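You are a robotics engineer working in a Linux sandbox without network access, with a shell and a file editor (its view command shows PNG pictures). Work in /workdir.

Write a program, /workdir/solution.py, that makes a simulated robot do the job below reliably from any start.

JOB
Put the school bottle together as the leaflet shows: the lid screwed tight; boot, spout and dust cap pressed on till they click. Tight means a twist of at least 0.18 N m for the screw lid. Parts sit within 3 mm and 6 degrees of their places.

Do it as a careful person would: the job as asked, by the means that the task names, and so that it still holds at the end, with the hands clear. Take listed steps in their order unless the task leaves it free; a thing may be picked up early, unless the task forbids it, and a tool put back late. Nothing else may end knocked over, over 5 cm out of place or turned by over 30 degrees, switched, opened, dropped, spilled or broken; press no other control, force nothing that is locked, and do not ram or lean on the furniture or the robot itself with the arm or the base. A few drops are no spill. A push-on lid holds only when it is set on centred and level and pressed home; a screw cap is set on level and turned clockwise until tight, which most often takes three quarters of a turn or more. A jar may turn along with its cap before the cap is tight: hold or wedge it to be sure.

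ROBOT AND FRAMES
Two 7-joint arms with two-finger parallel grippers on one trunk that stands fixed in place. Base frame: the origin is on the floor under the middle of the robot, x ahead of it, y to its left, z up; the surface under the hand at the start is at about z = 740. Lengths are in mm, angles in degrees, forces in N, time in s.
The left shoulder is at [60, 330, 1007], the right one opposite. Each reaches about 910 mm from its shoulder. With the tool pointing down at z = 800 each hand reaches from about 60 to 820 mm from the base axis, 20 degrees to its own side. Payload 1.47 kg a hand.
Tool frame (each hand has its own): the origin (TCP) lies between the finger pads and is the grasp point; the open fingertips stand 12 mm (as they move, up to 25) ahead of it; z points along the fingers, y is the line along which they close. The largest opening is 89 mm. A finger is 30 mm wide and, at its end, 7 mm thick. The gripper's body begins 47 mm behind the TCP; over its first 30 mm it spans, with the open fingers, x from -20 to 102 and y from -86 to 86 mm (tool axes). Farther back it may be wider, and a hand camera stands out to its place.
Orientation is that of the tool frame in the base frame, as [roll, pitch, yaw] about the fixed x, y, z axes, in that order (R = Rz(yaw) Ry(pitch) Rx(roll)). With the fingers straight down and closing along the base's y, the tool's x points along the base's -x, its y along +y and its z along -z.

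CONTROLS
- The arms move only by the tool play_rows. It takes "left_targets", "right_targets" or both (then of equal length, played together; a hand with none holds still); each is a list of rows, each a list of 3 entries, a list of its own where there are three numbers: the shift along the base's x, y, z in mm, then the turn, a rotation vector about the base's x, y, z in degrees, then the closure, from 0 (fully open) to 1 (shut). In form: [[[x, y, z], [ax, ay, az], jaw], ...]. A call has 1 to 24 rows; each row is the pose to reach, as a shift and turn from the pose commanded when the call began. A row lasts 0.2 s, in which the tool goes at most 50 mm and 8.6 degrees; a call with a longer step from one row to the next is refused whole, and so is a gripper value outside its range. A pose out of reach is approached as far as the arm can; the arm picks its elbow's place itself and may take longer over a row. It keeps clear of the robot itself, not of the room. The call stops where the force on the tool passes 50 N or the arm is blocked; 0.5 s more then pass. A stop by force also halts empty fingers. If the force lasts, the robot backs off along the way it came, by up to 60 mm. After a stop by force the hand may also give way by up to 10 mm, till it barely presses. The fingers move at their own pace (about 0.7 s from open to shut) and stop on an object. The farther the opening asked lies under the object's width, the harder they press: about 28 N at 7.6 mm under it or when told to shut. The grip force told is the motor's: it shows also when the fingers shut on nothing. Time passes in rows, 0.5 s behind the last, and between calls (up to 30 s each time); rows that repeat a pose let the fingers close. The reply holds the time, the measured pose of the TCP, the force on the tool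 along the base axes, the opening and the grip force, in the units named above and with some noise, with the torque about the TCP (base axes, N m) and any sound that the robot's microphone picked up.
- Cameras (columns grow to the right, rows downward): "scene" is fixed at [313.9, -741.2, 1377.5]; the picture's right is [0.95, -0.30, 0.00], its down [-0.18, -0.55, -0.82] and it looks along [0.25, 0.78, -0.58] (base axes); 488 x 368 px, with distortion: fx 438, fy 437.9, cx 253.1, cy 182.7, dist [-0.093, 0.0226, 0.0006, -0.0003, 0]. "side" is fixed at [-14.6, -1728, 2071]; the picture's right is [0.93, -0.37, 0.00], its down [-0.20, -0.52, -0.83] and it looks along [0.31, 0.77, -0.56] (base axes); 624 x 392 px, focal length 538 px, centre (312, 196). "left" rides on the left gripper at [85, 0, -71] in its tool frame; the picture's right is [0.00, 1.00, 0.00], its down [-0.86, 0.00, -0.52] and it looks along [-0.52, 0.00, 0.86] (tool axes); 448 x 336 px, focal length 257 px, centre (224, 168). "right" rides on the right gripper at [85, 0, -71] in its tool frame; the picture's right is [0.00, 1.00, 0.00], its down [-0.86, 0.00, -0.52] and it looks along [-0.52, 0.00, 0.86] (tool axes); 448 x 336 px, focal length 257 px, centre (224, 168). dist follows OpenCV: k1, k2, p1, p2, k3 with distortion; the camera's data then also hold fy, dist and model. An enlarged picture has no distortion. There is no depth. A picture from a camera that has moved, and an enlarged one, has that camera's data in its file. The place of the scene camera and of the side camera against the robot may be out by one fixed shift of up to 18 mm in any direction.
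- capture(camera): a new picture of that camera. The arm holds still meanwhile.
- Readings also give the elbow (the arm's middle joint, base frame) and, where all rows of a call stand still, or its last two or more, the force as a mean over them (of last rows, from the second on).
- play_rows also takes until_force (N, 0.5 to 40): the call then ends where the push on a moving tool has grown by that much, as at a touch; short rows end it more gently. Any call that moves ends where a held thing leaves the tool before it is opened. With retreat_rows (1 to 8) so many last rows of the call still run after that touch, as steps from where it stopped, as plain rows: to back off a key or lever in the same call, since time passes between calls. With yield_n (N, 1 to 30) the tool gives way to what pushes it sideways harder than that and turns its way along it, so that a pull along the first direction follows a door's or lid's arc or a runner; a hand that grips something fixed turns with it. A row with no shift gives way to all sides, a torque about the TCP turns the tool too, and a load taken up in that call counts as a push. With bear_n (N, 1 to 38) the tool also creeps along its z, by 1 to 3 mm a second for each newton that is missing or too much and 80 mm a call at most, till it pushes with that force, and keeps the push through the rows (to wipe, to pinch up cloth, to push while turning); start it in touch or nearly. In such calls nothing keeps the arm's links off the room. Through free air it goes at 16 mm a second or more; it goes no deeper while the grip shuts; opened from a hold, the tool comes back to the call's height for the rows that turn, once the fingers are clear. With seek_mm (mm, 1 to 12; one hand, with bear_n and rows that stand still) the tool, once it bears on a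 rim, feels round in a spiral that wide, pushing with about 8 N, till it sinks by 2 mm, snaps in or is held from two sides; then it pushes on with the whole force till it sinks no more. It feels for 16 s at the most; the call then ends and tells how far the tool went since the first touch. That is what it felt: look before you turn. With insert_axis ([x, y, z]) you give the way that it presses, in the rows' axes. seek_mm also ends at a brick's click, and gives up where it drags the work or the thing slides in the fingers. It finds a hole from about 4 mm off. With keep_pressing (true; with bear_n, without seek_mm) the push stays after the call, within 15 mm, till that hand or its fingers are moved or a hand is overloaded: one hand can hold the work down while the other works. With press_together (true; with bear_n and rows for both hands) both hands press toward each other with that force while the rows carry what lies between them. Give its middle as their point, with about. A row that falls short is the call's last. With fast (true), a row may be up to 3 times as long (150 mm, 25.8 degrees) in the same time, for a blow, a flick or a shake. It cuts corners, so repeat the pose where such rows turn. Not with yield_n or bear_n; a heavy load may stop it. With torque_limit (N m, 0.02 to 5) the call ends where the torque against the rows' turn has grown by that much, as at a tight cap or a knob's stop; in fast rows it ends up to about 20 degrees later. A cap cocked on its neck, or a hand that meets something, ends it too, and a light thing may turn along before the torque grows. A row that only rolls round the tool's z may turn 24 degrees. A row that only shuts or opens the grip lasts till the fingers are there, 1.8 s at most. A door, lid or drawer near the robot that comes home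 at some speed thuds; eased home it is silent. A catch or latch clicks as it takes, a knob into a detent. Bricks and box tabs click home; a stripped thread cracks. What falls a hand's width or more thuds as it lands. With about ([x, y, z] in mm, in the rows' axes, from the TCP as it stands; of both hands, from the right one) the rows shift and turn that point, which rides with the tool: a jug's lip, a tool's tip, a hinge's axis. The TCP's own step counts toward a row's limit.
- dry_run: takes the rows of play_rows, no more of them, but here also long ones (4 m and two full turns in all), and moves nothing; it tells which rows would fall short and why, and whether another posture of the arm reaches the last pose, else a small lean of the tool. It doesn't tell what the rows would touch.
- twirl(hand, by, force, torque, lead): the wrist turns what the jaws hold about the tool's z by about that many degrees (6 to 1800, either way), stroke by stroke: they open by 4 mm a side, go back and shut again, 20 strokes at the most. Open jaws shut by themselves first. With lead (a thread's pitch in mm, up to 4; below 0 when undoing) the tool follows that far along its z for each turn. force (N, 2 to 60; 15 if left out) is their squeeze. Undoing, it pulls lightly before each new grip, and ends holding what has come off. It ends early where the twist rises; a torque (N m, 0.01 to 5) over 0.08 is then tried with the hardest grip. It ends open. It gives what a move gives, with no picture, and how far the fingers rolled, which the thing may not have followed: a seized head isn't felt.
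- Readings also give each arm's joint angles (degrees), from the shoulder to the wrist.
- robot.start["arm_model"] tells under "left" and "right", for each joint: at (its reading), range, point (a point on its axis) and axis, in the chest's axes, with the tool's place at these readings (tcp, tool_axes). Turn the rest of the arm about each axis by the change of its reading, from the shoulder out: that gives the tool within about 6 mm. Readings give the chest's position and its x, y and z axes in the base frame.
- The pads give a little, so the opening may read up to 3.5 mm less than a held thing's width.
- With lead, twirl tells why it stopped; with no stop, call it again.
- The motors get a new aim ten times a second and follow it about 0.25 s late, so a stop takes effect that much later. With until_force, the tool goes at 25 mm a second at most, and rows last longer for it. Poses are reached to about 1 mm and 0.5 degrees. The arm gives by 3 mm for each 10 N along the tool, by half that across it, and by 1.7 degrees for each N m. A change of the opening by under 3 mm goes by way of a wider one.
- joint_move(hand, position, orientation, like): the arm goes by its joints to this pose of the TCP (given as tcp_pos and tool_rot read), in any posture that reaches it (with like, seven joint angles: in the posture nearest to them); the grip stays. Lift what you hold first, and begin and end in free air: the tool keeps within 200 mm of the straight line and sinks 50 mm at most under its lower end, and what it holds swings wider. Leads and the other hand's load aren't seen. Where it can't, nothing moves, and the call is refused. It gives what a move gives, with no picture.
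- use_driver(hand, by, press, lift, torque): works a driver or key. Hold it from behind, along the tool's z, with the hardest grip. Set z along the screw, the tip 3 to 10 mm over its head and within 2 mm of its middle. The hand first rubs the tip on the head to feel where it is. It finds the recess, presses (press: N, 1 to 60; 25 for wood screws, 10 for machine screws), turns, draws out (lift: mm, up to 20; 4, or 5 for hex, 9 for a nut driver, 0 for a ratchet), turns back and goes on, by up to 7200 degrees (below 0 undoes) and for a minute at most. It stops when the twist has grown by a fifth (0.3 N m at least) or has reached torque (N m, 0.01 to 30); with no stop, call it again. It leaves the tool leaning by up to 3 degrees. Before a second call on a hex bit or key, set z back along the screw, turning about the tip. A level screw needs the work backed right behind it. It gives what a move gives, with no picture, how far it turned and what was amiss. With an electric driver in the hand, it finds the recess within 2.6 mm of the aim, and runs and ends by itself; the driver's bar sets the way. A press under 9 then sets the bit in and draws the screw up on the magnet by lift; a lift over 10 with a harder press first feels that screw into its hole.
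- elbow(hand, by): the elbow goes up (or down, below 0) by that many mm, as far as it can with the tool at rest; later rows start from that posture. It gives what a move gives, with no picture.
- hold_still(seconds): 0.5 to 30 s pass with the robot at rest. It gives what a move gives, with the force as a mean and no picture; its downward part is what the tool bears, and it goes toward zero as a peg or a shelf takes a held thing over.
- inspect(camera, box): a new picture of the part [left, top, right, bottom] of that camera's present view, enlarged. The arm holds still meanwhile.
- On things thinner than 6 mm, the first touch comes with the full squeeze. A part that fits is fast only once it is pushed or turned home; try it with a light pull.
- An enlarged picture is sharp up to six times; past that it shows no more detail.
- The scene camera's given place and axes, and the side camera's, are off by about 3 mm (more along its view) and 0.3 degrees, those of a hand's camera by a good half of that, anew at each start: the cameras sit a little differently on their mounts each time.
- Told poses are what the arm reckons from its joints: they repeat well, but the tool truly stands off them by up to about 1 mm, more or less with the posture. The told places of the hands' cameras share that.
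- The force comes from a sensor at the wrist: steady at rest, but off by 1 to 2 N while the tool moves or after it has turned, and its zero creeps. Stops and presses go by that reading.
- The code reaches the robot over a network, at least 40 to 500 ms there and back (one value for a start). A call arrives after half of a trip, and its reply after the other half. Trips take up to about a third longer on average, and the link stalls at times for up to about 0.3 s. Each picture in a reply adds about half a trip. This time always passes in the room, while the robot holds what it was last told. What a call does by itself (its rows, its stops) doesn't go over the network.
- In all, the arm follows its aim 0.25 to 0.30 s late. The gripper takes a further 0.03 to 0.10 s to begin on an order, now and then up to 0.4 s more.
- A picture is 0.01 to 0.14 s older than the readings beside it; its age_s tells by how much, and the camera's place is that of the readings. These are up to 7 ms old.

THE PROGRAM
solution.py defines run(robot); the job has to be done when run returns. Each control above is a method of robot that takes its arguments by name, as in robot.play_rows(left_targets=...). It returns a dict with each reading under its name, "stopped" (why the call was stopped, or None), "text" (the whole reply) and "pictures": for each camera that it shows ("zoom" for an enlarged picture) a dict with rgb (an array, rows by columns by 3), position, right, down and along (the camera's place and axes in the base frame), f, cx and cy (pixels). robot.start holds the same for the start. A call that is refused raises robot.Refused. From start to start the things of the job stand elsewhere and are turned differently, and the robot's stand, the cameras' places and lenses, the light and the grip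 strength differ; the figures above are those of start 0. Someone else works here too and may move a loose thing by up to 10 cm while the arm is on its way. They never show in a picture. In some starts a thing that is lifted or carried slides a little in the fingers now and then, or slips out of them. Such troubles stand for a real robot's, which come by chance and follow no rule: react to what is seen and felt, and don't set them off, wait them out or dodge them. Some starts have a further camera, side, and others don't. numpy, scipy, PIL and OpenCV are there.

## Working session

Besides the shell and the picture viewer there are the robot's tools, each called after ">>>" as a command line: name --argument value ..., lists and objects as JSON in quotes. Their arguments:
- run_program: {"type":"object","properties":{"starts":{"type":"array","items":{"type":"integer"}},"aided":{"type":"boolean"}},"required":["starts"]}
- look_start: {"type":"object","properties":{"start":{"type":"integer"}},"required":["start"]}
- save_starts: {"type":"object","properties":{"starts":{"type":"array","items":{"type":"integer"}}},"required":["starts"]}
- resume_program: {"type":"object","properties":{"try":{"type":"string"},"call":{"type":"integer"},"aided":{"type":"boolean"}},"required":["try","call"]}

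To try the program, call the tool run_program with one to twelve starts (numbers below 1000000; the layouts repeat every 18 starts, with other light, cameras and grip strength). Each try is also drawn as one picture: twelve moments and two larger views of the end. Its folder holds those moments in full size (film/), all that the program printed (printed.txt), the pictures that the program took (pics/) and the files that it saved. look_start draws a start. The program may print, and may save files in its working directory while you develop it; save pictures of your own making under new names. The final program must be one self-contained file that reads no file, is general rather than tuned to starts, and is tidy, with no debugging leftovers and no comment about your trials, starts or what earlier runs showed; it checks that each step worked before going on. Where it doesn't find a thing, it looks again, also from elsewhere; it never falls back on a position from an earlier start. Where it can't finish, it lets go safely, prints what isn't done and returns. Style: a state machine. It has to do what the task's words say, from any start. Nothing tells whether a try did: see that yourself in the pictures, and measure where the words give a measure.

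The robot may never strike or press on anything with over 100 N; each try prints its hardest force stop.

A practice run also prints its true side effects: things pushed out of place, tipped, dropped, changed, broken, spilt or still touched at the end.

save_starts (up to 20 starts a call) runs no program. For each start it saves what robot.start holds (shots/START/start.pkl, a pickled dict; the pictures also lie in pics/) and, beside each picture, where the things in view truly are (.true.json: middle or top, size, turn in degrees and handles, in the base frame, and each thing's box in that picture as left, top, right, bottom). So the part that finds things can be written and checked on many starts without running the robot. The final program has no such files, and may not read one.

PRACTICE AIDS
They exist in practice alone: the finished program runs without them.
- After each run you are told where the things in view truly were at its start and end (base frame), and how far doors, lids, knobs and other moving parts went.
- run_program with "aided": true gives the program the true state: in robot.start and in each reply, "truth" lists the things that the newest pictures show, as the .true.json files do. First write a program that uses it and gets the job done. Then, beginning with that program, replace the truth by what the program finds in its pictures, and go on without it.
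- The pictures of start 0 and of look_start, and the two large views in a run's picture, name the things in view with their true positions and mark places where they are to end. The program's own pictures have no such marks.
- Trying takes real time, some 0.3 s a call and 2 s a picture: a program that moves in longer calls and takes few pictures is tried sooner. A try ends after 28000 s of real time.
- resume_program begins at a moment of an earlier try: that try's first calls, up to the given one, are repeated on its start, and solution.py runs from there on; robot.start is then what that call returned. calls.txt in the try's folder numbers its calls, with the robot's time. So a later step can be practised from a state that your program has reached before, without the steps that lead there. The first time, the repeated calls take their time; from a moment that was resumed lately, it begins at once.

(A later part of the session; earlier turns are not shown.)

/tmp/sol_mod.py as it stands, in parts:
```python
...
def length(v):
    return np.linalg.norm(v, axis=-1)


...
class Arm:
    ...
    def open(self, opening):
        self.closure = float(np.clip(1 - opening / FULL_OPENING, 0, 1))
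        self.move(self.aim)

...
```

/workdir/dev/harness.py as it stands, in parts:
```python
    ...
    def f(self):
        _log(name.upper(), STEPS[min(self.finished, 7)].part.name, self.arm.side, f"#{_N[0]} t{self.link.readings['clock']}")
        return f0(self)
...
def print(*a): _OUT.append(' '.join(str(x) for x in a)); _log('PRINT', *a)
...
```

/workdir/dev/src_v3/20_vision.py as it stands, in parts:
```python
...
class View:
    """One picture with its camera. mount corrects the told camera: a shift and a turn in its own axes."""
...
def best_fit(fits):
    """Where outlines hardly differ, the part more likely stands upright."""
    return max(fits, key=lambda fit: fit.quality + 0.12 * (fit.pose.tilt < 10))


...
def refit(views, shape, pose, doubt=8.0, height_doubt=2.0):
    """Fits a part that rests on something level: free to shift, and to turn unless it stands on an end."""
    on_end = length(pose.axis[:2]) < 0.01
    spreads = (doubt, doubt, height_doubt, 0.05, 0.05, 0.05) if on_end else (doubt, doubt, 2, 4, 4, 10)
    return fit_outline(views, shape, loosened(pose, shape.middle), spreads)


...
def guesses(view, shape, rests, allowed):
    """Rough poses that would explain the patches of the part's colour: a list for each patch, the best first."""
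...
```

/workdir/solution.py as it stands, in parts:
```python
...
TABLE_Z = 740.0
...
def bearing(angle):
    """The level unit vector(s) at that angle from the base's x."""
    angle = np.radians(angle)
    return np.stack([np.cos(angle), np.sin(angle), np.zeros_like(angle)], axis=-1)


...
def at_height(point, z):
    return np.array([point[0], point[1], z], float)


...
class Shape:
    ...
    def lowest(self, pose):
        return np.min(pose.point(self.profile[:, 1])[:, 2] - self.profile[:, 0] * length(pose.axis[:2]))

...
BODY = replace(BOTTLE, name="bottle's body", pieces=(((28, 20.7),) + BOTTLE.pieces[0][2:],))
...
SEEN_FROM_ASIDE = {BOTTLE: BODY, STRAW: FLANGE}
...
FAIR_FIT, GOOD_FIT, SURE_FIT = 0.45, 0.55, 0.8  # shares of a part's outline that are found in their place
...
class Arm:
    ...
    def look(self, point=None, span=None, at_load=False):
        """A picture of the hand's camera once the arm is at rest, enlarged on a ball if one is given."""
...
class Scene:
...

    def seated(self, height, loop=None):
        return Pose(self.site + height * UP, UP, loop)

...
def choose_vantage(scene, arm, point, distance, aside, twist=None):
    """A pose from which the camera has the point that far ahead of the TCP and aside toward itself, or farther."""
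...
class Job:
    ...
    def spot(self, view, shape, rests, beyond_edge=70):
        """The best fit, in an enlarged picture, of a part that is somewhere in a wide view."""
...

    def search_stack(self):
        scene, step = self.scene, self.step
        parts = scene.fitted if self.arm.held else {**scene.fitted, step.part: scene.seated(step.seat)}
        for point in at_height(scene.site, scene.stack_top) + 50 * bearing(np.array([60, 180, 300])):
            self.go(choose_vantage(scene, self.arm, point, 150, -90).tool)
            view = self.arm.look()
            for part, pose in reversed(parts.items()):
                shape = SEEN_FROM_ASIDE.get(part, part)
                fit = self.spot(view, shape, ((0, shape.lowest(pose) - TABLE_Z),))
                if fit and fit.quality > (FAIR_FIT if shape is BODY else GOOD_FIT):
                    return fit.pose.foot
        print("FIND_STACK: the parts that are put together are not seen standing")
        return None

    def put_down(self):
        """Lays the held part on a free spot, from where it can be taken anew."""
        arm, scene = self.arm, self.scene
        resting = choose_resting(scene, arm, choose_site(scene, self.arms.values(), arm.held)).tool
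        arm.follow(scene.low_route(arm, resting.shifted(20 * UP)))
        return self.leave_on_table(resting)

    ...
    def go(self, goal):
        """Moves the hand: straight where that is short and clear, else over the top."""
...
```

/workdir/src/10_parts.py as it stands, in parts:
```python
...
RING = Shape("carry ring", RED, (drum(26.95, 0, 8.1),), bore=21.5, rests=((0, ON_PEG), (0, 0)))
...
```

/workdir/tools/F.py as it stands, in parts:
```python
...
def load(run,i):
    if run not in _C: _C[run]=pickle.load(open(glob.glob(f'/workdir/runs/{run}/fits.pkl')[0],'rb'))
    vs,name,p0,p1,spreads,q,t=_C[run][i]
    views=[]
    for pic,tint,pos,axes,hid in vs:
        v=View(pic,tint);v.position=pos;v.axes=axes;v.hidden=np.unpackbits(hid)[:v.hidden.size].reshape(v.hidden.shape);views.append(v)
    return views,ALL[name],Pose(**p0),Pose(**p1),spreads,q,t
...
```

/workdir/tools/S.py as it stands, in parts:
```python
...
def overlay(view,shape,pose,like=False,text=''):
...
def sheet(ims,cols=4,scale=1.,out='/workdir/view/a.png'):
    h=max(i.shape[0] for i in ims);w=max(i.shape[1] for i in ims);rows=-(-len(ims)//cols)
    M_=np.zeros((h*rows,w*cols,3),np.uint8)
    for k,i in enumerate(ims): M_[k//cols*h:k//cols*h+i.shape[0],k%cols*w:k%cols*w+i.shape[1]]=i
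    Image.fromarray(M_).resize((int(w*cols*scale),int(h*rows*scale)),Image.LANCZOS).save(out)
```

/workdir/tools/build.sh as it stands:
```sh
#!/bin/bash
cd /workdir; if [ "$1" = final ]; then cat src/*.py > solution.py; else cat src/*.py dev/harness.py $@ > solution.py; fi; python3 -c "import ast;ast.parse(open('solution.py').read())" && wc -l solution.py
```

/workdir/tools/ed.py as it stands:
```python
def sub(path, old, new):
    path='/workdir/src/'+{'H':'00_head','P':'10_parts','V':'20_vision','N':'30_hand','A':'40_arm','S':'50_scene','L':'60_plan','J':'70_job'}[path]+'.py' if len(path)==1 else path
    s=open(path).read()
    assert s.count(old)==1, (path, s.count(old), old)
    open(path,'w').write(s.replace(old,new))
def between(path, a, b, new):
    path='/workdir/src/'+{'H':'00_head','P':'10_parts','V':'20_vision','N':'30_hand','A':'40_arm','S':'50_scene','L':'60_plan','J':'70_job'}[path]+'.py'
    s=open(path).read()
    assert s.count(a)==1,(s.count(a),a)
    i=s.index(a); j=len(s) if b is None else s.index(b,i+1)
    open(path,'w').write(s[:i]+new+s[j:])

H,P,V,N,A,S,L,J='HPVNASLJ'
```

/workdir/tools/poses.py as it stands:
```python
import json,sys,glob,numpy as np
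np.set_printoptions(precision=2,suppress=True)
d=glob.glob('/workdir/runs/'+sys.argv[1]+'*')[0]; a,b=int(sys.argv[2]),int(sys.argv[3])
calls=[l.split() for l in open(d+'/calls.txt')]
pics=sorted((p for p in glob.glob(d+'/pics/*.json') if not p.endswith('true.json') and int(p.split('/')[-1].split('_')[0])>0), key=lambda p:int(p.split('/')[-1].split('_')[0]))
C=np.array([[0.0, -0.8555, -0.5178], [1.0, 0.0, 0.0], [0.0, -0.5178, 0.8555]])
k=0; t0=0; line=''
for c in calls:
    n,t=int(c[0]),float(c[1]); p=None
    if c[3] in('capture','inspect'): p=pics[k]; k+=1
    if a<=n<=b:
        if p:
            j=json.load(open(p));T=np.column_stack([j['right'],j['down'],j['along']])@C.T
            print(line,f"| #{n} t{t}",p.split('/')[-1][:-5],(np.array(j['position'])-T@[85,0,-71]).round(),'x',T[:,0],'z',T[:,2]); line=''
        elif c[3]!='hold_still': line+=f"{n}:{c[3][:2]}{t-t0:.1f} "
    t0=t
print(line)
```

```bash
cd /workdir; grep -v "^    #" runs/058_start254/log.txt | grep -v "fit.* \(straw\|sealing ring\|lid\|spout\|dust cap\) q" | awk '/^  fit/{split($0,a," q"); if (a[2]+0<0.5 && st=="SURVEY") next} /^[A-Z]/{st=$1} {print}' | cut -c1-170; python3 tools/poses.py 057_start254 255 310 | sed 's/\([0-9]*:pl[0-9.]* \)\{8,\}/...many... /' | grep -v "^ |" | cut -c1-150
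```

```text
SURVEY carry ring left #0 t237.4
  fit18 #16 carry ring q0.64 n146 at [ 400.2 -269.4  761.5] tilt 0.0 d [ 0.4  0.1  0.  -0.   0.   0. ] err [-3.9 -0.4  3.5] true tilt 22
CALIBRATE carry ring right #17 t262.0
SURVEY carry ring left #55 t328.8
  fit41 #71 carry ring q0.60 n147 at [ 403.  -268.2  761.4] tilt 0.0 d [ 1.1  0.1 -0.  -0.  -0.   0. ] err [-1.1  0.9  3.4] true tilt 22
PLAN carry ring right #72 t356.2
APPROACH carry ring right #72 t356.2
  fit45 #78 carry ring q0.44 n145 at [ 401.4 -268.5  762.3] tilt 0.0 d [-1.5 -0.3  0.9  0.  -0.  -0. ] err [-2.6  0.5  4.3] true tilt 22
  fit46 #78 carry ring q0.44 n145 at [ 401.4 -268.5  762.3] tilt 0.0 d [-0.3 -0.6  0.8  0.  -0.  -0. ] err [-2.6  0.5  4.3] true tilt 22
  fit47 #78 carry ring q0.41 n146 at [ 395.1 -262.3  744.1] tilt 0.0 d [ 0.2  2.3  0.1  0.   0.  -0. ] err [ -8.9   6.7 -13.9] true tilt 22
PRINT APPROACH: the carry ring is not seen where it was
RECOVER carry ring right #78 t366.1
FIND_STACK carry ring right #82 t371.9
  fit48 #87 bottle's body q0.73 n178 at [492.6  63.8 828.1] tilt 0.0 d [-1.7  2.1  0.  -0.  -0.  -0. ] err [ 1.6 -1.2 -0.2] true tilt 0
SURVEY carry ring right #87 t377.1
  fit66 #102 carry ring q0.60 n148 at [ 402.8 -268.1  761.4] tilt 0.0 d [ 1.2  0.1 -0.  -0.  -0.   0. ] err [-1.3  0.9  3.4] true tilt 22
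  fit70 #110 carry ring q0.58 n289 at [ 402.8 -269.   763.2] tilt 0.0 d [ 0.1 -0.8  1.8  0.  -0.  -0. ] err [-1.2  0.1  5.2] true tilt 22
  fit71 #110 carry ring q0.58 n289 at [ 402.8 -269.   763.2] tilt 0.0 d [ 0.1 -0.8  1.8  0.  -0.  -0. ] err [-1.2  0.1  5.2] true tilt 22
  fit73 #110 carry ring q0.86 n291 at [ 403.2 -268.8  762. ] tilt 22.1 d [  0.4  -0.6   0.6   6.4 -21.2  -0. ] err [-0.9  0.2  4. ] true tilt 22
  fit74 #110 carry ring q0.86 n293 at [ 403.2 -268.8  762.1] tilt 22.2 d [ 0.2 -0.1 -0.3  2.5 -0.6  0.9] err [-0.9  0.2  4.1] true tilt 22
  fit75 #110 carry ring q0.86 n290 at [ 403.2 -268.8  762. ] tilt 22.2 d [  0.2  -0.1  -0.8  12.9 -13.5   3.4] err [-0.9  0.2  4. ] true tilt 22
  fit76 #110 carry ring q0.86 n291 at [ 403.2 -268.8  762.1] tilt 22.2 d [  0.6  -0.    0.6 -16.8  -6.9  -7.4] err [-0.9  0.2  4.1] true tilt 22
  fit77 #110 carry ring q0.85 n291 at [ 403.2 -268.8  762.1] tilt 22.1 d [  0.3   0.1  -1.4   6.4 -21.2  -0. ] err [-0.9  0.2  4.1] true tilt 22
  fit78 #110 carry ring q0.86 n291 at [ 403.2 -268.8  762. ] tilt 22.1 d [  0.3  -0.   -0.2  -7.6 -21.7  -5.6] err [-0.9  0.2  4. ] true tilt 22
  fit79 #110 carry ring q0.86 n291 at [ 403.2 -268.8  762.1] tilt 22.3 d [-0.  -0.1  0.4 16.3  8.2  7.3] err [-0.9  0.2  4.1] true tilt 22
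PLAN carry ring right #110 t416.2
PRINT PLAN: no hand finds room or reach for the carry ring
MAKE_ROOM carry ring right #110 t416.2
PLAN carry ring right #110 t416.2
APPROACH carry ring right #110 t416.2
  fit80 #116 carry ring q0.90 n142 at [ 403.2 -268.9  761.7] tilt 22.1 d [ 0.  -0.1 -0.4 -0.   0.1 -0. ] err [-0.9  0.1  3.7] true tilt 22
GRASP carry ring right #116 t426.9
  fit81 #120 carry ring q0.83 n143 at [ 402.9 -268.7  761.9] tilt 22.2 d [-0.3  0.2  0.2 -0.2 -0.1 -0.4] err [-1.2  0.3  3.9] true tilt 22
CARRY carry ring right #123 t438.9
PUT_DOWN carry ring right #123 t438.9
PLAN carry ring right #140 t461.6
APPROACH carry ring left #142 t468.1
  fit82 #148 carry ring q0.88 n145 at [460.6 -60.3 744.2] tilt 0.0 d [ 0.6 -0.3  0.2 -0.  -0.  -0. ] err [0.6 0.8 0.2] true tilt 0
GRASP carry ring left #148 t479.9
  fit83 #152 carry ring q0.88 n142 at [460.3 -60.2 743.9] tilt 0.0 d [-0.3  0.1 -0.3 -0.  -0.  -0. ] err [ 0.2  0.9 -0.1] true tilt 0
CARRY carry ring left #155 t491.6
  fit84 #158 bottle's mouth q0.99 n87 at [491.2  65.  889.9] tilt 0.0 d [-1.4  1.2 -0.4  0.  -0.   0. ] err [ 0.2  0.  -0.7] true tilt 0
SET_ON carry ring left #158 t496.4
  fit85 #161 carry ring q0.87 n144 at [491.1  65.8 915.5] tilt 1.3 d [-0.6 -0.2  0.6  0.4 -1.1  0. ] err [-0.9 -0.2 -0.5] true tilt 0
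CHECK carry ring left #186 t529.8
  fit86 #192 carry ring q0.91 n196 at [491.4  65.7 870.3] tilt 0.7 d [ 0.2  0.7 -0.5  0.5 -0.5 -0. ] err [ 0.4  0.7 -0.7] true tilt 0
FINISH straw left #192 t535.6
PRINT Not done: straw, sealing ring, lid, spout, dust cap.
255:pl1.3 256:pl3.4  | #258 t419.5 298_left [ 520.  231. 1100.] x [-0.  1.  0.] z [ 0.  0. -1.]
263:pl3.1 264:el1.4 265:pl1.1 266:pl4.1  | #268 t435.2 309_right [ 521. -271. 1101.] x [-0. -1.  0.] z [ 0. -0. -1.]
271:pl3.2 272:pl1.5 273:el1.3  | #275 t444.1 316_zoom [ 404. -268.  849.] x [ 0.64 -0.77 -0.  ] z [ 0.  0. -1.]
276:pl4.3  | #278 t450.1 320_zoom [ 403. -269.  849.] x [0.34 0.94 0.  ] z [ 0.  0. -1.]
279:pl3.4 280:pl1.1 281:pl1.1 282:pl2.1 283:pl4.0  | #285 t463.4 327_right [ 439.  151. 1041.] x [-0.87  0.5  -0.01] z [ 0.   -0.01 -1.  ]
288:pl4.6 289:pl1.1 290:pl2.7  | #292 t474.7 335_left [ 520.  230. 1100.] x [-0.01  1.    0.01] z [ 0.    0.01 -1.  ]
297:pl3.3 298:pl1.8 299:pl4.7  | #301 t490.4 344_right [ 521. -270. 1100.] x [ 0. -1. -0.] z [-0.  0. -1.]
304:pl2.4 305:pl1.3 306:el1.3  | #308 t498.4 351_zoom [ 403. -269.  849.] x [ 0.64 -0.77  0.  ] z [ 0.01  0.01 -1.  ]
309:pl4.4 
```

```bash
cd /workdir; python3 tools/poses.py 057_start254 200 421 | grep -v " -1.*\]$" | sed 's/.*|//' | cut -c1-150; grep -h "body q" runs/0[2-5]*/log.txt -B14 | awk '/^[A-Z]/{st=$1} /^--/{st=""} /body q/ && (st=="STEADY"||st==""){print $5}' | sort | uniq -c | awk '{printf "%s:%s ", $2,$1}'
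```

```text
 #245 t399.7 284_zoom [363. -29. 881.] x [-0.07  0.42 -0.9 ] z [ 0.16 -0.89 -0.43]
 #383 t626.3 431_zoom [364. -28. 880.] x [-0.07  0.42 -0.91] z [ 0.16 -0.89 -0.42]
417:pl2.4 418:pl1.1 419:pl1.1 420:pl1.9 421:pl2.4 
q0.00:3 q0.60:1 q0.61:1 q0.63:3 q0.64:1 q0.66:3 q0.67:1 q0.68:1 q0.69:4 q0.71:1 q0.72:2 q0.73:3 q0.74:3 q0.75:4 q0.76:6 q0.77:1 q0.78:13 q0.79:8 q0.80:8 q0.81:11 q0.82:10 q0.83:7 q0.84:2 q0.85:1 q0.86:1 q0.87:1 q0.88:1 
```

```bash
cd /workdir/tools; sed -n 216,250p ../src/20_vision.py; sed -n '/^def guesses/,$p' ../src/20_vision.py; cat > t22.py <<'E'
from F import *
def pic(run,n,tint=None):
    p=json.load(open(f'/workdir/runs/{run}/pics/{n}.json'));p['rgb']=np.array(Image.open(f'/workdir/runs/{run}/pics/{n}.png').convert('RGB'));return View(p,tint)
run='057_start254'; ims=[]
names=sorted((f.split('/')[-1][:-5] for f in glob.glob(f'/workdir/runs/{run}/pics/*.json') if 'true' not in f),key=lambda n:int(n.split('_')[0]))
for i,n in enumerate(names[:-2]):
    if 'right' in n and int(n[:3])>170:
        w=pic(run,n)
        if abs(w.position[2]-1112)>8: continue
        g=guesses(w,RING,((0,126.8),),lambda s:length((s-w.position)[:2])<520)
        if not g: print(n,'none');continue
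        v=pic(run,names[i+1],w.tint); f=best_fit(refit([v],RING,p,height_doubt=.3) for p in g[0]); print(n,f.quality,f.count,f.pose.foot); ims.append(overlay(v,RING,f.pose))
sheet(ims[:3],3,.8)
E
python3 t22.py
```

```text
            count += len(points)
            if len(points):
                pixels = view.project(points)
                offsets, clear = find_edges(view, shape.colour, pixels, normals, reach)
                edges = pixels + offsets[:, None] * normals
                matches.append((view, points[clear] - pose.foot, normals[clear], edges[clear]))
        if sum(len(match[1]) for match in matches) < 12:
            return Fit(pose, values, 0.0, count)

        def misses(guess):
            new = posed(guess)
            rotation = turned(swing(pose.axis, new.axis))
            return np.concatenate([np.sum((view.project(new.foot + arms @ rotation.T) - edges) * normals, axis=1)
                                   for view, arms, normals, edges in matches])

        miss = misses(values)
        slopes = np.column_stack([(misses(values + step) - miss) / 0.01 for step in 0.01 * np.eye(len(values))])
        change = np.zeros(len(values))
        for width in (1.0, 0.5, 0.3, 0.2, 0.2):
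            weights = 0.1 / (1 + ((miss + slopes @ change) / (width * reach + 0.3)) ** 2) ** 2
            normal = slopes.T @ (slopes * weights[:, None]) + np.diag(spreads ** -2.0)
            change = -np.linalg.solve(normal, slopes.T @ (weights * miss) + values / spreads ** 2)
        values = values + change
        slack = max(1.6, 0.45 * views[0].scale(pose.point(shape.middle)))
        quality = np.sum(np.abs(misses(values)) < slack) / count
    return Fit(posed(values), values, quality, count)


def loosened(pose, pivot, frame=np.eye(3)):
    """pose_of for three shifts along a frame's axes and three turns about them, around a height on the part."""
    middle = pose.point(pivot)

    def pose_of(values):
        rotation = turned(frame @ values[3:6])
        return pose.moved(rotation, middle - rotation @ middle + frame @ values[:3])
def guesses(view, shape, rests, allowed):
    """Rough poses that would explain the patches of the part's colour: a list for each patch, the best first."""
    count, labels, stats, centres = cv2.connectedComponentsWithStats(view.patches(shape))
    found = []
    for label in range(1, count):
        spot = view.on_level(centres[label], TABLE_Z + rests[0][1] + min(shape.middle, 40))
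        size = stats[label, 2:4].max() / view.scale(spot)
        if stats[label, 4] < 20 or not 0.7 * shape.span < size < 4 * shape.span or not allowed(spot):
            continue
        patch, scored = (labels == label).astype(np.float32), []
        for tilt, raised in rests:
            for yaws in np.split(np.arange(0, 360, 10), 2) if tilt % 180 else [np.zeros(1)]:
                scored.append(max((overlap(view, shape, patch, centres[label], axis, raised)
                                   for axis in turned(tilt * bearing(yaws)) @ UP), key=lambda pair: pair[0]))
        best = max(score for score, _ in scored)
        if best > 0.35:
            found.append((best, [pose for score, pose in scored if score > best - 0.2]))
    return [poses for _, poses in sorted(found, key=lambda pair: -pair[0])]


def overlap(view, shape, patch, centre, axis, raised):
    """Slides the part, resting with that axis, onto a patch; gives the share of overlap and the pose."""
    level = shape.resting(np.zeros(3), axis, raised).point(shape.middle)[2]
    whole = replace(shape, pieces=shape.pieces + shape.bare, bare=())
    mask = silhouette(view, whole, shape.resting(view.on_level(centre, level), axis, raised))
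    shift, common = slide_onto(patch, mask, 25)
    pose = shape.resting(view.on_level(centre + shift, level), axis, raised)
    return common / (mask.sum() + patch.sum() - common), pose


def slide_onto(patch, mask, reach):
    """The shift, in pixels, at which the mask covers most of the patch, and how many pixels that is."""
    left, top, width, height = np.maximum(cv2.boundingRect(mask), [0, 0, 1, 1])
    window = np.pad(patch, reach)[top:top + height + 2 * reach, left:left + width + 2 * reach]
    common = cv2.matchTemplate(window, mask[top:top + height, left:left + width].astype(np.float32), cv2.TM_CCORR)
    rows, columns = np.nonzero(common >= 0.99 * common.max() - 0.1)
    return np.array([np.median(columns), np.median(rows)]) - reach, common.max()


179_right none
214_right 0.5283018867924528 53 [ 384.67 -134.93  866.8 ]
251_right 0.5333333333333333 45 [ 384.3  -135.16  866.8 ]
327_right 0.5294117647058824 51 [ 383.52 -134.49  866.8 ]
362_right 0.4791666666666667 48 [ 384.27 -134.33  866.8 ]
397_right 0.5510204081632653 49 [ 383.34 -134.22  866.8 ]
```

View /workdir/view/a.png

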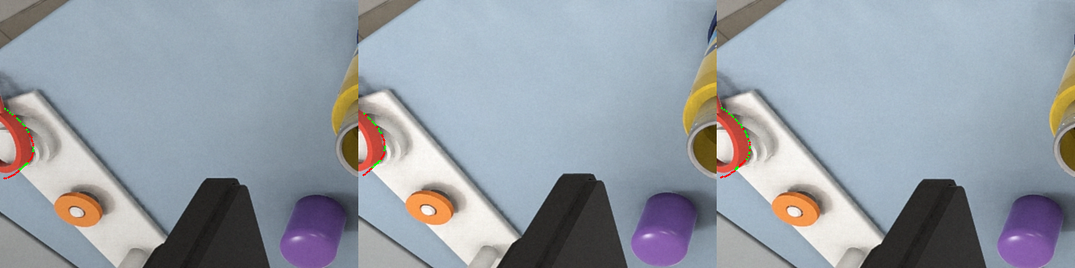

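```bash
cd /workdir/tools; cat > e.py <<'E'
from ed import *
between(J,'    def search_stack(self):','    def put_down(self):','''    def search_stack(self):
        """Where one of the stack's parts is seen at its height; far from the old site it takes a better fit."""
        scene, step = self.scene, self.step
        lies_apart = step.part in scene.loose and scene.off_site(scene.loose[step.part]) > 35
        parts = scene.fitted if self.arm.held or lies_apart else {**scene.fitted, step.part: scene.seated(step.seat)}
        for point in at_height(scene.site, scene.stack_top) + 50 * bearing(np.array([60, 180, 300])):
            self.go(choose_vantage(scene, self.arm, point, 150, -90).tool)
            view = self.arm.look()
            for part, pose in reversed(parts.items()):
                shape = SEEN_FROM_ASIDE.get(part, part)
                fit = self.spot(view, shape, ((0, shape.lowest(pose) - TABLE_Z),))
                least = FAIR_FIT if shape is BODY else GOOD_FIT
                if fit and fit.quality > least + 0.2 * (scene.off_site(fit.pose) > 130):
                    return fit.pose.foot
        print("FIND_STACK: the parts that are put together are not seen standing")
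        return None

''')
sub(S,'''    def seated(self''','''    def off_site(self, pose):
        return length((pose.foot - self.site)[:2])

    def seated(self''')
E
python3 e.py; cd ..; tools/build.sh final; python3 tools/lint.py; awk 'length>120' solution.py; cp solution.py dev/final_v6.py
```

```text
1912 solution.py
never loaded: ['_', '__getitem__', '__init__']
triple blanks 0
[(1333, '    def run(self):'), (1911, 'def run(robot):'), (1912, '    Job(robot).run()')]
```

>>> run_program --starts '[260,261,262,263,264,265,266,267,268,269,270,271]'

```text
start 260: the program ran to its end; ended at 665 s after 510 calls; force stops 0; side effects: none; picture: runs/059_start260/film.png
truly, at the start (base frame, mm): bottle boot middle [478.0, 146.0, 753.0], turned -139.0 degrees; carry ring middle [474.0, -141.0, 762.0], turned -166.0 degrees; drinking straw middle [628.0, -153.0, 763.0], turned 50.0 degrees; sealing ring middle [560.0, -119.0, 760.0], turned 105.0 degrees; school bottle middle [494.0, -4.0, 813.0], turned -87.0 degrees; screw lid middle [586.0, 87.0, 761.0], turned 155.0 degrees; drinking spout middle [360.0, 3.0, 755.0], turned -51.0 degrees; dust cap middle [671.0, 53.0, 764.0], turned 119.0 degrees; drying stand middle [555.0, -120.0, 770.0], turned -76.0 degrees; plait tassel middle [673.0, 422.0, 754.0], turned -90.0 degrees; moon ornament middle [666.0, 500.0, 750.0], turned -90.0 degrees; jewellery tray middle [713.0, 455.0, 745.0], turned -90.0 degrees; large head jewel middle [753.0, 415.0, 750.0], turned -90.0 degrees
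truly, at the end (base frame, mm): bottle boot middle [477.0, 146.0, 753.0], turned -139.0 degrees; carry ring middle [463.0, 145.0, 871.0], turned -174.0 degrees; drinking straw middle [477.0, 146.0, 836.0], turned 167.0 degrees; sealing ring middle [477.0, 146.0, 896.0], turned -61.0 degrees; school bottle middle [477.0, 146.0, 818.0], turned 45.0 degrees; screw lid middle [477.0, 146.0, 897.0], turned 81.0 degrees; drinking spout middle [477.0, 146.0, 924.0], turned 28.0 degrees; dust cap middle [477.0, 146.0, 926.0], turned -171.0 degrees; heat knob middle [488.0, -660.0, 749.0], turned -40.0 degrees
CARRY: stopped in row 16 (right hand): the held thing left the tool
The lid bears 0.27 N m.
The bottle is put together.

start 261: the program ran to its end; ended at 698 s after 488 calls; force stops 0; side effects: none; picture: runs/059_start261/film.png
truly, at the start (base frame, mm): bottle boot middle [626.0, -70.0, 753.0], turned 135.0 degrees; carry ring middle [486.0, -201.0, 762.0], turned 180.0 degrees; drinking straw middle [419.0, -270.0, 753.0], turned 65.0 degrees; sealing ring middle [575.0, -202.0, 760.0], turned 90.0 degrees; school bottle middle [513.0, -95.0, 813.0], turned -152.0 degrees; screw lid middle [430.0, -41.0, 761.0], turned -2.0 degrees; drinking spout middle [480.0, 50.0, 755.0], turned -135.0 degrees; dust cap middle [483.0, 128.0, 764.0], turned -43.0 degrees; drying stand middle [570.0, -202.0, 770.0], turned -90.0 degrees; clear cover middle [638.0, -685.0, 793.0], turned -90.0 degrees; plait tassel middle [673.0, 322.0, 754.0], turned -90.0 degrees; bottle leaflet middle [852.0, -58.0, 873.0], turned -90.0 degrees; moon ornament middle [666.0, 400.0, 750.0], turned -90.0 degrees; jewellery tray middle [713.0, 355.0, 745.0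], turned -90.0 degrees; large head jewel middle [753.0, 315.0, 750.0], turned -90.0 degrees
truly, at the end (base frame, mm): bottle boot middle [592.0, 2.0, 753.0], turned -103.0 degrees; carry ring middle [579.0, 5.0, 871.0], turned 170.0 degrees; drinking straw middle [592.0, 2.0, 837.0], turned 144.0 degrees; sealing ring middle [593.0, 1.0, 896.0], turned 160.0 degrees; school bottle middle [592.0, 2.0, 818.0], turned 129.0 degrees; screw lid middle [592.0, 2.0, 897.0], turned 141.0 degrees; drinking spout middle [592.0, 2.0, 924.0], turned -105.0 degrees; dust cap middle [592.0, 2.0, 926.0], turned -63.0 degrees
The lid bears 0.33 N m.
The bottle is put together.

start 262: the program ran to its end; ended at 769 s after 567 calls; force stops 0; side effects: none; picture: runs/059_start262/film.png
truly, at the start (base frame, mm): bottle boot middle [551.0, 87.0, 753.0], turned 147.0 degrees; carry ring middle [423.0, -40.0, 762.0], turned -175.0 degrees; drinking straw middle [689.0, -118.0, 753.0], turned 41.0 degrees; sealing ring middle [512.0, -33.0, 760.0], turned 95.0 degrees; school bottle middle [693.0, 69.0, 813.0], turned 131.0 degrees; screw lid middle [707.0, 202.0, 761.0], turned -133.0 degrees; drinking spout middle [496.0, 163.0, 755.0], turned 81.0 degrees; dust cap middle [408.0, 93.0, 764.0], turned 32.0 degrees; drying stand middle [507.0, -33.0, 770.0], turned -85.0 degrees
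truly, at the end (base frame, mm): bottle boot middle [550.0, 89.0, 753.0], turned 146.0 degrees; carry ring middle [563.0, 90.0, 871.0], turned 3.0 degrees; drinking straw middle [549.0, 90.0, 837.0], turned 135.0 degrees; sealing ring middle [550.0, 89.0, 896.0], turned 154.0 degrees; school bottle middle [550.0, 89.0, 818.0], turned -77.0 degrees; screw lid middle [550.0, 89.0, 897.0], turned -138.0 degrees; drinking spout middle [550.0, 89.0, 924.0], turned -106.0 degrees; dust cap middle [550.0, 89.0, 926.0], turned 62.0 degrees; heat knob middle [538.0, -610.0, 749.0], turned -40.0 degrees
GRASP: the bottle has slipped
CARRY: stopped in row 8 (left hand): the held thing left the tool
CHECK: the bottle is loose, -5.7 mm above its place, tilted by 1
The lid bears 0.34 N m.
The bottle is put together.

start 263: the program ran to its end; ended at 594 s after 481 calls; force stops 0; side effects: none; picture: runs/059_start263/film.png
truly, at the start (base frame, mm): bottle boot middle [522.0, 64.0, 753.0], turned 153.0 degrees; carry ring middle [507.0, -174.0, 762.0], turned 172.0 degrees; drinking straw middle [394.0, -126.0, 753.0], turned 16.0 degrees; sealing ring middle [595.0, -186.0, 760.0], turned 82.0 degrees; school bottle middle [643.0, -45.0, 813.0], turned 102.0 degrees; screw lid middle [431.0, 48.0, 761.0], turned -16.0 degrees; drinking spout middle [470.0, 191.0, 755.0], turned -177.0 degrees; dust cap middle [615.0, 156.0, 764.0], turned 10.0 degrees; drying stand middle [590.0, -185.0, 770.0], turned -98.0 degrees; plait tassel middle [723.0, 372.0, 754.0], turned -90.0 degrees; moon ornament middle [716.0, 450.0, 750.0], turned -90.0 degrees; jewellery tray middle [763.0, 405.0, 745.0], turned -90.0 degrees; large head jewel middle [803.0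, 365.0, 750.0], turned -90.0 degrees; clear cover middle [688.0, -635.0, 793.0], turned -90.0 degrees
truly, at the end (base frame, mm): bottle boot middle [523.0, -37.0, 753.0], turned 121.0 degrees; carry ring middle [510.0, -36.0, 871.0], turned 178.0 degrees; drinking straw middle [523.0, -37.0, 837.0], turned 146.0 degrees; sealing ring middle [524.0, -36.0, 896.0], turned -159.0 degrees; school bottle middle [523.0, -37.0, 818.0], turned -35.0 degrees; screw lid middle [523.0, -37.0, 897.0], turned 20.0 degrees; drinking spout middle [523.0, -37.0, 924.0], turned 153.0 degrees; dust cap middle [523.0, -37.0, 926.0], turned -130.0 degrees
The lid bears 0.34 N m.
The bottle is put together.

start 264: the program ran to its end; ended at 607 s after 483 calls; force stops 0; side effects: none; picture: runs/059_start264/film.png
truly, at the start (base frame, mm): bottle boot middle [550.0, 201.0, 753.0], turned 167.0 degrees; carry ring middle [426.0, -136.0, 762.0], turned -158.0 degrees; drinking straw middle [724.0, 42.0, 753.0], turned 0.0 degrees; sealing ring middle [509.0, -102.0, 760.0], turned 112.0 degrees; school bottle middle [557.0, 30.0, 813.0], turned -100.0 degrees; screw lid middle [423.0, 178.0, 761.0], turned -180.0 degrees; drinking spout middle [461.0, 94.0, 755.0], turned 29.0 degrees; dust cap middle [684.0, 184.0, 764.0], turned 104.0 degrees; drying stand middle [504.0, -104.0, 770.0], turned -68.0 degrees
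truly, at the end (base frame, mm): bottle boot middle [420.0, -10.0, 753.0], turned 43.0 degrees; carry ring middle [407.0, -10.0, 871.0], turned -179.0 degrees; drinking straw middle [420.0, -10.0, 837.0], turned 46.0 degrees; sealing ring middle [420.0, -10.0, 896.0], turned -140.0 degrees; school bottle middle [420.0, -10.0, 818.0], turned -103.0 degrees; screw lid middle [420.0, -10.0, 897.0], turned -45.0 degrees; drinking spout middle [420.0, -10.0, 924.0], turned -91.0 degrees; dust cap middle [420.0, -10.0, 926.0], turned -65.0 degrees; heat knob middle [538.0, -660.0, 749.0], turned -40.0 degrees
The lid bears 0.30 N m.
The bottle is put together.

start 265: the program ran to its end; ended at 750 s after 485 calls; force stops 0; side effects: none; picture: runs/059_start265/film.png
truly, at the start (base frame, mm): bottle boot middle [623.0, -68.0, 753.0], turned 98.0 degrees; carry ring middle [476.0, -222.0, 762.0], turned -166.0 degrees; drinking straw middle [385.0, -111.0, 753.0], turned -51.0 degrees; sealing ring middle [563.0, -200.0, 760.0], turned 104.0 degrees; school bottle middle [582.0, 47.0, 813.0], turned 84.0 degrees; screw lid middle [441.0, 39.0, 761.0], turned -161.0 degrees; drinking spout middle [362.0, 138.0, 755.0], turned 121.0 degrees; dust cap middle [337.0, 28.0, 764.0], turned 110.0 degrees; drying stand middle [558.0, -202.0, 770.0], turned -76.0 degrees
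truly, at the end (base frame, mm): bottle boot middle [510.0, -75.0, 753.0], turned -154.0 degrees; carry ring middle [524.0, -77.0, 871.0], turned -8.0 degrees; drinking straw middle [510.0, -75.0, 837.0], turned -70.0 degrees; sealing ring middle [510.0, -75.0, 896.0], turned -86.0 degrees; school bottle middle [510.0, -75.0, 818.0], turned -7.0 degrees; screw lid middle [510.0, -75.0, 897.0], turned -141.0 degrees; drinking spout middle [510.0, -75.0, 924.0], turned 51.0 degrees; dust cap middle [510.0, -75.0, 926.0], turned 51.0 degrees
The lid bears 0.32 N m.
The bottle is put together.

start 266: the program ran to its end; ended at 764 s after 484 calls; force stops 0; side effects: none; picture: runs/059_start266/film.png
truly, at the start (base frame, mm): bottle boot middle [426.0, 133.0, 753.0], turned 48.0 degrees; carry ring middle [561.0, -117.0, 762.0], turned 144.0 degrees; drinking straw middle [673.0, -242.0, 753.0], turned 83.0 degrees; sealing ring middle [633.0, -169.0, 760.0], turned 54.0 degrees; school bottle middle [497.0, 37.0, 813.0], turned -103.0 degrees; screw lid middle [409.0, -119.0, 761.0], turned -119.0 degrees; drinking spout middle [700.0, 38.0, 755.0], turned -90.0 degrees; dust cap middle [634.0, 138.0, 764.0], turned -25.0 degrees; drying stand middle [629.0, -166.0, 770.0], turned -126.0 degrees
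truly, at the end (base frame, mm): bottle boot middle [427.0, 134.0, 753.0], turned 47.0 degrees; carry ring middle [414.0, 136.0, 871.0], turned 172.0 degrees; drinking straw middle [428.0, 134.0, 837.0], turned -163.0 degrees; sealing ring middle [429.0, 134.0, 896.0], turned 174.0 degrees; school bottle middle [427.0, 134.0, 818.0], turned 55.0 degrees; screw lid middle [427.0, 134.0, 897.0], turned 78.0 degrees; drinking spout middle [427.0, 134.0, 924.0], turned 160.0 degrees; dust cap middle [427.0, 134.0, 926.0], turned 103.0 degrees
The lid bears 0.36 N m.
GRASP: the dust cap is not seen where it was
The bottle is put together.

start 267: the program ran to its end; ended at 644 s after 497 calls; force stops 0; side effects: none; picture: runs/059_start267/film.png
truly, at the start (base frame, mm): bottle boot middle [415.0, -25.0, 753.0], turned -71.0 degrees; carry ring middle [449.0, -178.0, 762.0], turned -180.0 degrees; drinking straw middle [496.0, -280.0, 753.0], turned -34.0 degrees; sealing ring middle [538.0, -178.0, 760.0], turned 90.0 degrees; school bottle middle [586.0, -45.0, 813.0], turned 72.0 degrees; screw lid middle [425.0, 90.0, 761.0], turned -118.0 degrees; drinking spout middle [488.0, -44.0, 755.0], turned -81.0 degrees; dust cap middle [604.0, 40.0, 764.0], turned 72.0 degrees; drying stand middle [533.0, -178.0, 770.0], turned -90.0 degrees; plait tassel middle [723.0, 322.0, 754.0], turned -90.0 degrees
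truly, at the end (base frame, mm): bottle boot middle [517.0, 124.0, 753.0], turned -84.0 degrees; carry ring middle [504.0, 124.0, 871.0], turned -179.0 degrees; drinking straw middle [517.0, 124.0, 836.0], turned -175.0 degrees; sealing ring middle [516.0, 124.0, 896.0], turned -174.0 degrees; school bottle middle [517.0, 124.0, 818.0], turned 179.0 degrees; screw lid middle [517.0, 124.0, 897.0], turned 172.0 degrees; drinking spout middle [517.0, 124.0, 924.0], turned 9.0 degrees; dust cap middle [517.0, 124.0, 926.0], turned -166.0 degrees
The lid bears 0.27 N m.
The bottle is put together.

start 268: the program ran to its end; ended at 756 s after 490 calls; force stops 0; side effects: none; picture: runs/059_start268/film.png
truly, at the start (base frame, mm): bottle boot middle [446.0, 261.0, 753.0], turned -93.0 degrees; carry ring middle [424.0, -67.0, 762.0], turned 177.0 degrees; drinking straw middle [550.0, 156.0, 753.0], turned 30.0 degrees; sealing ring middle [513.0, -72.0, 760.0], turned 87.0 degrees; school bottle middle [688.0, 250.0, 813.0], turned 60.0 degrees; screw lid middle [420.0, 80.0, 761.0], turned -91.0 degrees; drinking spout middle [547.0, 9.0, 755.0], turned 119.0 degrees; dust cap middle [677.0, 113.0, 764.0], turned 126.0 degrees; drying stand middle [508.0, -72.0, 770.0], turned -93.0 degrees; plait tassel middle [673.0, 472.0, 754.0], turned -90.0 degrees; moon ornament middle [666.0, 550.0, 750.0], turned -90.0 degrees; jewellery tray middle [713.0, 505.0, 745.0], turned -90.0 degrees; large head jewel middle [753.0, 465.0, 750.0], turned -90.0 degrees; bottle leaflet middle [846.0, 57.0, 873.0], turned -90.0 degrees; medium medallion middle [758.0, 550.0, 750.0], turned -90.0 degrees
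truly, at the end (base frame, mm): bottle boot middle [380.0, 182.0, 753.0], turned -70.0 degrees; carry ring middle [366.0, 183.0, 871.0], turned 179.0 degrees; drinking straw middle [379.0, 182.0, 837.0], turned -153.0 degrees; sealing ring middle [379.0, 183.0, 896.0], turned -171.0 degrees; school bottle middle [380.0, 182.0, 818.0], turned -179.0 degrees; screw lid middle [380.0, 182.0, 897.0], turned -160.0 degrees; drinking spout middle [380.0, 182.0, 924.0], turned -51.0 degrees; dust cap middle [380.0, 182.0, 926.0], turned 177.0 degrees; heat knob middle [488.0, -610.0, 749.0], turned -40.0 degrees; clear cover middle [638.0, -535.0, 793.0], turned -90.0 degrees
The lid bears 0.40 N m.
The bottle is put together.

start 269: the program ran to its end; ended at 774 s after 534 calls; force stops 0; side effects: none; picture: runs/059_start269/film.png
truly, at the start (base frame, mm): bottle boot middle [617.0, -61.0, 753.0], turned 3.0 degrees; carry ring middle [489.0, -160.0, 762.0], turned -180.0 degrees; drinking straw middle [485.0, -268.0, 753.0], turned 117.0 degrees; sealing ring middle [578.0, -160.0, 760.0], turned 90.0 degrees; school bottle middle [683.0, 84.0, 813.0], turned -14.0 degrees; screw lid middle [446.0, 32.0, 761.0], turned -40.0 degrees; drinking spout middle [391.0, 173.0, 755.0], turned -26.0 degrees; dust cap middle [539.0, 97.0, 764.0], turned 74.0 degrees; drying stand middle [573.0, -160.0, 770.0], turned -90.0 degrees
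truly, at the end (base frame, mm): bottle boot middle [541.0, -49.0, 753.0], turned -2.0 degrees; carry ring middle [555.0, -49.0, 871.0], turned -3.0 degrees; drinking straw middle [540.0, -49.0, 837.0], turned 9.0 degrees; sealing ring middle [541.0, -48.0, 896.0], turned -98.0 degrees; school bottle middle [541.0, -49.0, 818.0], turned 132.0 degrees; screw lid middle [541.0, -49.0, 897.0], turned -27.0 degrees; drinking spout middle [541.0, -49.0, 924.0], turned 144.0 degrees; dust cap middle [541.0, -49.0, 926.0], turned 44.0 degrees
GRASP: stopped in row 12 (right hand): the force on the tool changed by as much as was asked
The lid bears 0.32 N m.
CHECK: the right hand does not reach where it should
CHECK: the right hand does not reach where it should
The bottle is put together.

start 270: the program ran to its end; ended at 672 s after 454 calls; force stops 0; side effects: none; picture: runs/059_start270/film.png
truly, at the start (base frame, mm): bottle boot middle [509.0, -117.0, 753.0], turned 25.0 degrees; carry ring middle [499.0, -258.0, 762.0], turned -168.0 degrees; drinking straw middle [706.0, -288.0, 753.0], turned 151.0 degrees; sealing ring middle [586.0, -240.0, 760.0], turned 102.0 degrees; school bottle middle [470.0, 6.0, 813.0], turned 119.0 degrees; screw lid middle [651.0, -23.0, 761.0], turned 154.0 degrees; drinking spout middle [733.0, 138.0, 755.0], turned 54.0 degrees; dust cap middle [593.0, 103.0, 764.0], turned -29.0 degrees; drying stand middle [581.0, -241.0, 770.0], turned -78.0 degrees
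truly, at the end (base frame, mm): bottle boot middle [508.0, -119.0, 753.0], turned 17.0 degrees; carry ring middle [522.0, -121.0, 871.0], turned -5.0 degrees; drinking straw middle [508.0, -119.0, 837.0], turned 162.0 degrees; sealing ring middle [509.0, -119.0, 896.0], turned -134.0 degrees; school bottle middle [508.0, -119.0, 818.0], turned 84.0 degrees; screw lid middle [508.0, -119.0, 897.0], turned 10.0 degrees; drinking spout middle [508.0, -119.0, 924.0], turned -16.0 degrees; dust cap middle [508.0, -119.0, 926.0], turned -68.0 degrees
The lid bears 0.31 N m.
The bottle is put together.

start 271: the program ran to its end; ended at 668 s after 529 calls; force stops 0; side effects: none; picture: runs/059_start271/film.png
truly, at the start (base frame, mm): bottle boot middle [642.0, 37.0, 753.0], turned 27.0 degrees; carry ring middle [538.0, -63.0, 762.0], turned 164.0 degrees; drinking straw middle [414.0, -16.0, 753.0], turned 170.0 degrees; sealing ring middle [624.0, -87.0, 760.0], turned 74.0 degrees; school bottle middle [607.0, 143.0, 813.0], turned 6.0 degrees; screw lid middle [499.0, 142.0, 761.0], turned -14.0 degrees; drinking spout middle [385.0, 245.0, 755.0], turned 141.0 degrees; dust cap middle [545.0, 258.0, 764.0], turned -87.0 degrees; drying stand middle [619.0, -86.0, 770.0], turned -106.0 degrees; plait tassel middle [723.0, 422.0, 754.0], turned -90.0 degrees
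truly, at the end (base frame, mm): bottle boot middle [452.0, -131.0, 753.0], turned -134.0 degrees; carry ring middle [466.0, -129.0, 871.0], turned 9.0 degrees; drinking straw middle [452.0, -131.0, 837.0], turned 34.0 degrees; sealing ring middle [452.0, -131.0, 896.0], turned 22.0 degrees; school bottle middle [452.0, -131.0, 818.0], turned -60.0 degrees; screw lid middle [452.0, -131.0, 897.0], turned 130.0 degrees; drinking spout middle [452.0, -131.0, 925.0], turned -80.0 degrees; dust cap middle [452.0, -131.0, 926.0], turned 169.0 degrees
The lid bears 0.53 N m.
CARRY: stopped in row 18 (right hand): the held thing left the tool
The bottle is put together.
```

```bash
cd /workdir; python3 tools/poses.py 059_start271 385 529 | sed 's/\([0-9]*:pl[0-9.]* \)\([0-9]*:pl[0-9.]* \)\{8,\}/\1...\2 /' | grep -v "^ |" | cut -c1-150; echo; python3 tools/poses.py 059_start269 440 534 | grep -v "^ |" | cut -c1-420; cat dev/peek.py
```

```text
385:pl1.1  | #387 t495.4 428_zoom [ 383. -130.  973.] x [1.   0.   0.01] z [ 0.01 -0.   -1.  ]
388:pl1.6 389:pl2.8 390:pl1.6  | #392 t502.5 434_zoom [385. 240. 839.] x [0.17 0.98 0.07] z [ 0.01  0.07 -1.  ]
393:pl0.9 394:pl3.0  | #396 t507.5 438_zoom [385. 243. 774.] x [0.17 0.98 0.07] z [ 0.01  0.07 -1.  ]
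397:pl0.9 ...405:pl1.7   | #407 t522.6 449_zoom [ 448. -132.  990.] x [ 0.65 -0.76 -0.01] z [-0.01  0.   -1.  ]
408:pl1.1  | #410 t524.8 453_zoom [395. -87. 991.] x [ 0.77 -0.64 -0.01] z [-0.01  0.   -1.  ]
411:pl2.7  | #413 t528.7 456_right [ 518. -167. 1063.] x [ 0.51 -0.86 -0.01] z [-0.01  0.   -1.  ]
418:pl2.8 419:el1.2 420:pl1.0 421:pl3.9  | #423 t539.5 466_left [ 520.  230. 1099.] x [0. 1. 0.] z [ 0.  0. -1.]
426:pl2.9 427:pl1.2 428:pl2.2  | #430 t548.0 473_right [ 520. -270. 1100.] x [-0. -1.  0.] z [ 0.01 -0.   -1.  ]
431:pl2.4 432:pl3.1 433:pl1.4  | #435 t556.0 479_zoom [390. 128. 830.] x [ 0.31 -0.82  0.48] z [ 0.17 -0.45 -0.88]
436:pl1.0 437:pl3.0  | #439 t561.1 483_zoom [400.  96. 769.] x [ 0.31 -0.82  0.48] z [ 0.17 -0.45 -0.88]
440:pl0.9 441:pl1.8 442:pl1.6 443:pl4.5  | #445 t571.0 489_zoom [ 459.  -88. 1006.] x [-0.17 -0.99 -0.  ] z [ 0.  0. -1.]
446:pl3.8  | #448 t576.0 492_zoom [ 451. -152.  956.] x [-0. -0. -1.] z [ 0.  1. -0.]
449:pl2.4 ...467:pl3.8   | #469 t598.7 514_zoom [ 452. -133.  995.] x [ 1. -0. -0.] z [-0.  0. -1.]
470:pl1.3  | #472 t601.1 517_zoom [ 383. -145.  995.] x [0.99 0.17 0.  ] z [ 0.  0. -1.]
473:pl2.8 474:pl1.0 475:pl3.9 476:pl1.5  | #478 t611.4 523_zoom [552. 261. 849.] x [ 0.98  0.18 -0.07] z [-0.07 -0.01 -1.  ]
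479:pl0.9 480:pl3.1  | #482 t616.5 528_zoom [547. 259. 783.] x [ 0.98  0.18 -0.07] z [-0.07 -0.01 -1.  ]
483:pl0.9 484:pl1.7 485:pl1.7 486:pl4.9 487:el1.3  | #489 t628.1 535_zoom [ 452.  -82. 1001.] x [ 0.   -1.   -0.07] z [ 0.    0.07 -1.  ]
490:pl1.6  | #492 t630.8 538_zoom [ 453. -131. 1001.] x [ 0.   -1.   -0.07] z [ 0.    0.07 -1.  ]
493:pl1.7 ...523:pl1.9   | #525 t661.6 572_zoom [ 453. -131. 1005.] x [ 0.18 -0.98 -0.  ] z [-0.  0. -1.]
526:pl1.2  | #528 t663.9 575_zoom [ 429.  -65. 1005.] x [ 0.34 -0.94 -0.  ] z [ 0.  0. -1.]
529:pl4.5 

440:pl2.6 441:pl2.6 442:pl1.7 443:el1.4  | #445 t663.1 493_zoom [390. 176. 838.] x [-0.87  0.5   0.  ] z [-0. -0. -1.]
446:pl1.1 447:pl3.2  | #449 t668.9 498_zoom [391. 174. 773.] x [-0.87  0.5  -0.  ] z [-0. -0. -1.]
450:pl1.1 451:pl1.4 452:pl1.7 453:pl5.6 454:pl2.2  | #456 t682.4 505_zoom [502. -17. 968.] x [ 0.76 -0.64 -0.  ] z [-0.  0. -1.]
457:pl2.0  | #459 t685.9 508_zoom [541. -49. 969.] x [ 0.76 -0.64 -0.  ] z [-0.  0. -1.]
460:pl2.0 461:pl0.9 462:pl1.0 463:pl1.0 464:pl0.9 465:pl1.2 466:pl1.0 467:pl1.0 468:pl0.9 469:pl1.0 470:pl1.2 471:pl1.0 472:pl1.8 473:pl1.1  | #475 t703.4 525_zoom [541. -49. 995.] x [ 0.87 -0.5   0.  ] z [ 0.  0. -1.]
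476:pl1.3  | #478 t706.2 528_zoom [475. -25. 996.] x [ 0.94 -0.34  0.  ] z [ 0.01  0.   -1.  ]
479:pl1.4 480:pl1.9 481:pl1.6  | #483 t712.6 533_zoom [539.  99. 849.] x [ 0.64 -0.76 -0.01] z [-0.    0.01 -1.  ]
484:pl1.1 485:pl3.2  | #487 t718.4 537_zoom [539.  97. 784.] x [ 0.64 -0.76 -0.01] z [-0.    0.01 -1.  ]
488:pl1.1 489:pl1.0 490:pl1.9 491:pl1.8 492:pl3.3  | #494 t729.0 544_zoom [ 532.   -0. 1000.] x [ 0.17 -0.98 -0.  ] z [-0.  0. -1.]
495:pl1.9  | #497 t732.3 547_zoom [ 540.  -49. 1001.] x [ 0.17 -0.98 -0.  ] z [-0.  0. -1.]
498:pl2.0 499:pl1.0 500:pl1.0 501:pl0.9 502:pl1.0 503:pl1.0 504:pl1.0 505:pl0.9 506:pl1.1 507:pl0.9 508:pl1.0 509:pl1.0 510:pl1.0 511:pl0.9 512:pl1.0 513:pl1.0 514:pl1.0 515:pl0.9 516:pl1.0 517:pl1.0 518:pl1.0 519:pl0.9 520:pl1.0 521:pl1.0 522:pl0.9 523:pl1.0 524:pl1.2 525:pl1.0 526:pl1.7 527:pl1.2  | #529 t765.3 580_zoom [ 541.  -48. 1005.] x [ 0.34 -0.94  0.  ] z [-0. -0. -1.]
530:pl1.5  | #532 t768.3 583_zoom [ 496.    4. 1005.] x [ 0.64 -0.77 -0.  ] z [-0.  0. -1.]
533:pl3.6 534:el2.0 
import numpy as np
def run(robot):
    s = robot.start
    for side in ('left', 'right'):
        print(side, s[side+'_tcp_pos'], s[side+'_tool_rot'], 'F', s[side+'_contact_force'], 'T', s[side+'_ft_torque'], 'w', s[side+'_width'], s[side+'_grip_force'], s[side+'_joint angles'])
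    print([x[:250] for x in s['text'].split('\n') if not x.startswith(('left_', 'left j', 'right_', 'right j', 'chest'))])
    for cam in ('left', 'right', 'scene'):
        r = robot.capture(camera=cam)
    print([(t['name'], t['centre'], t['tilt']) for t in r.get('truth', ()) if 'centre' in t and t['centre'][2] > 800 ])
```

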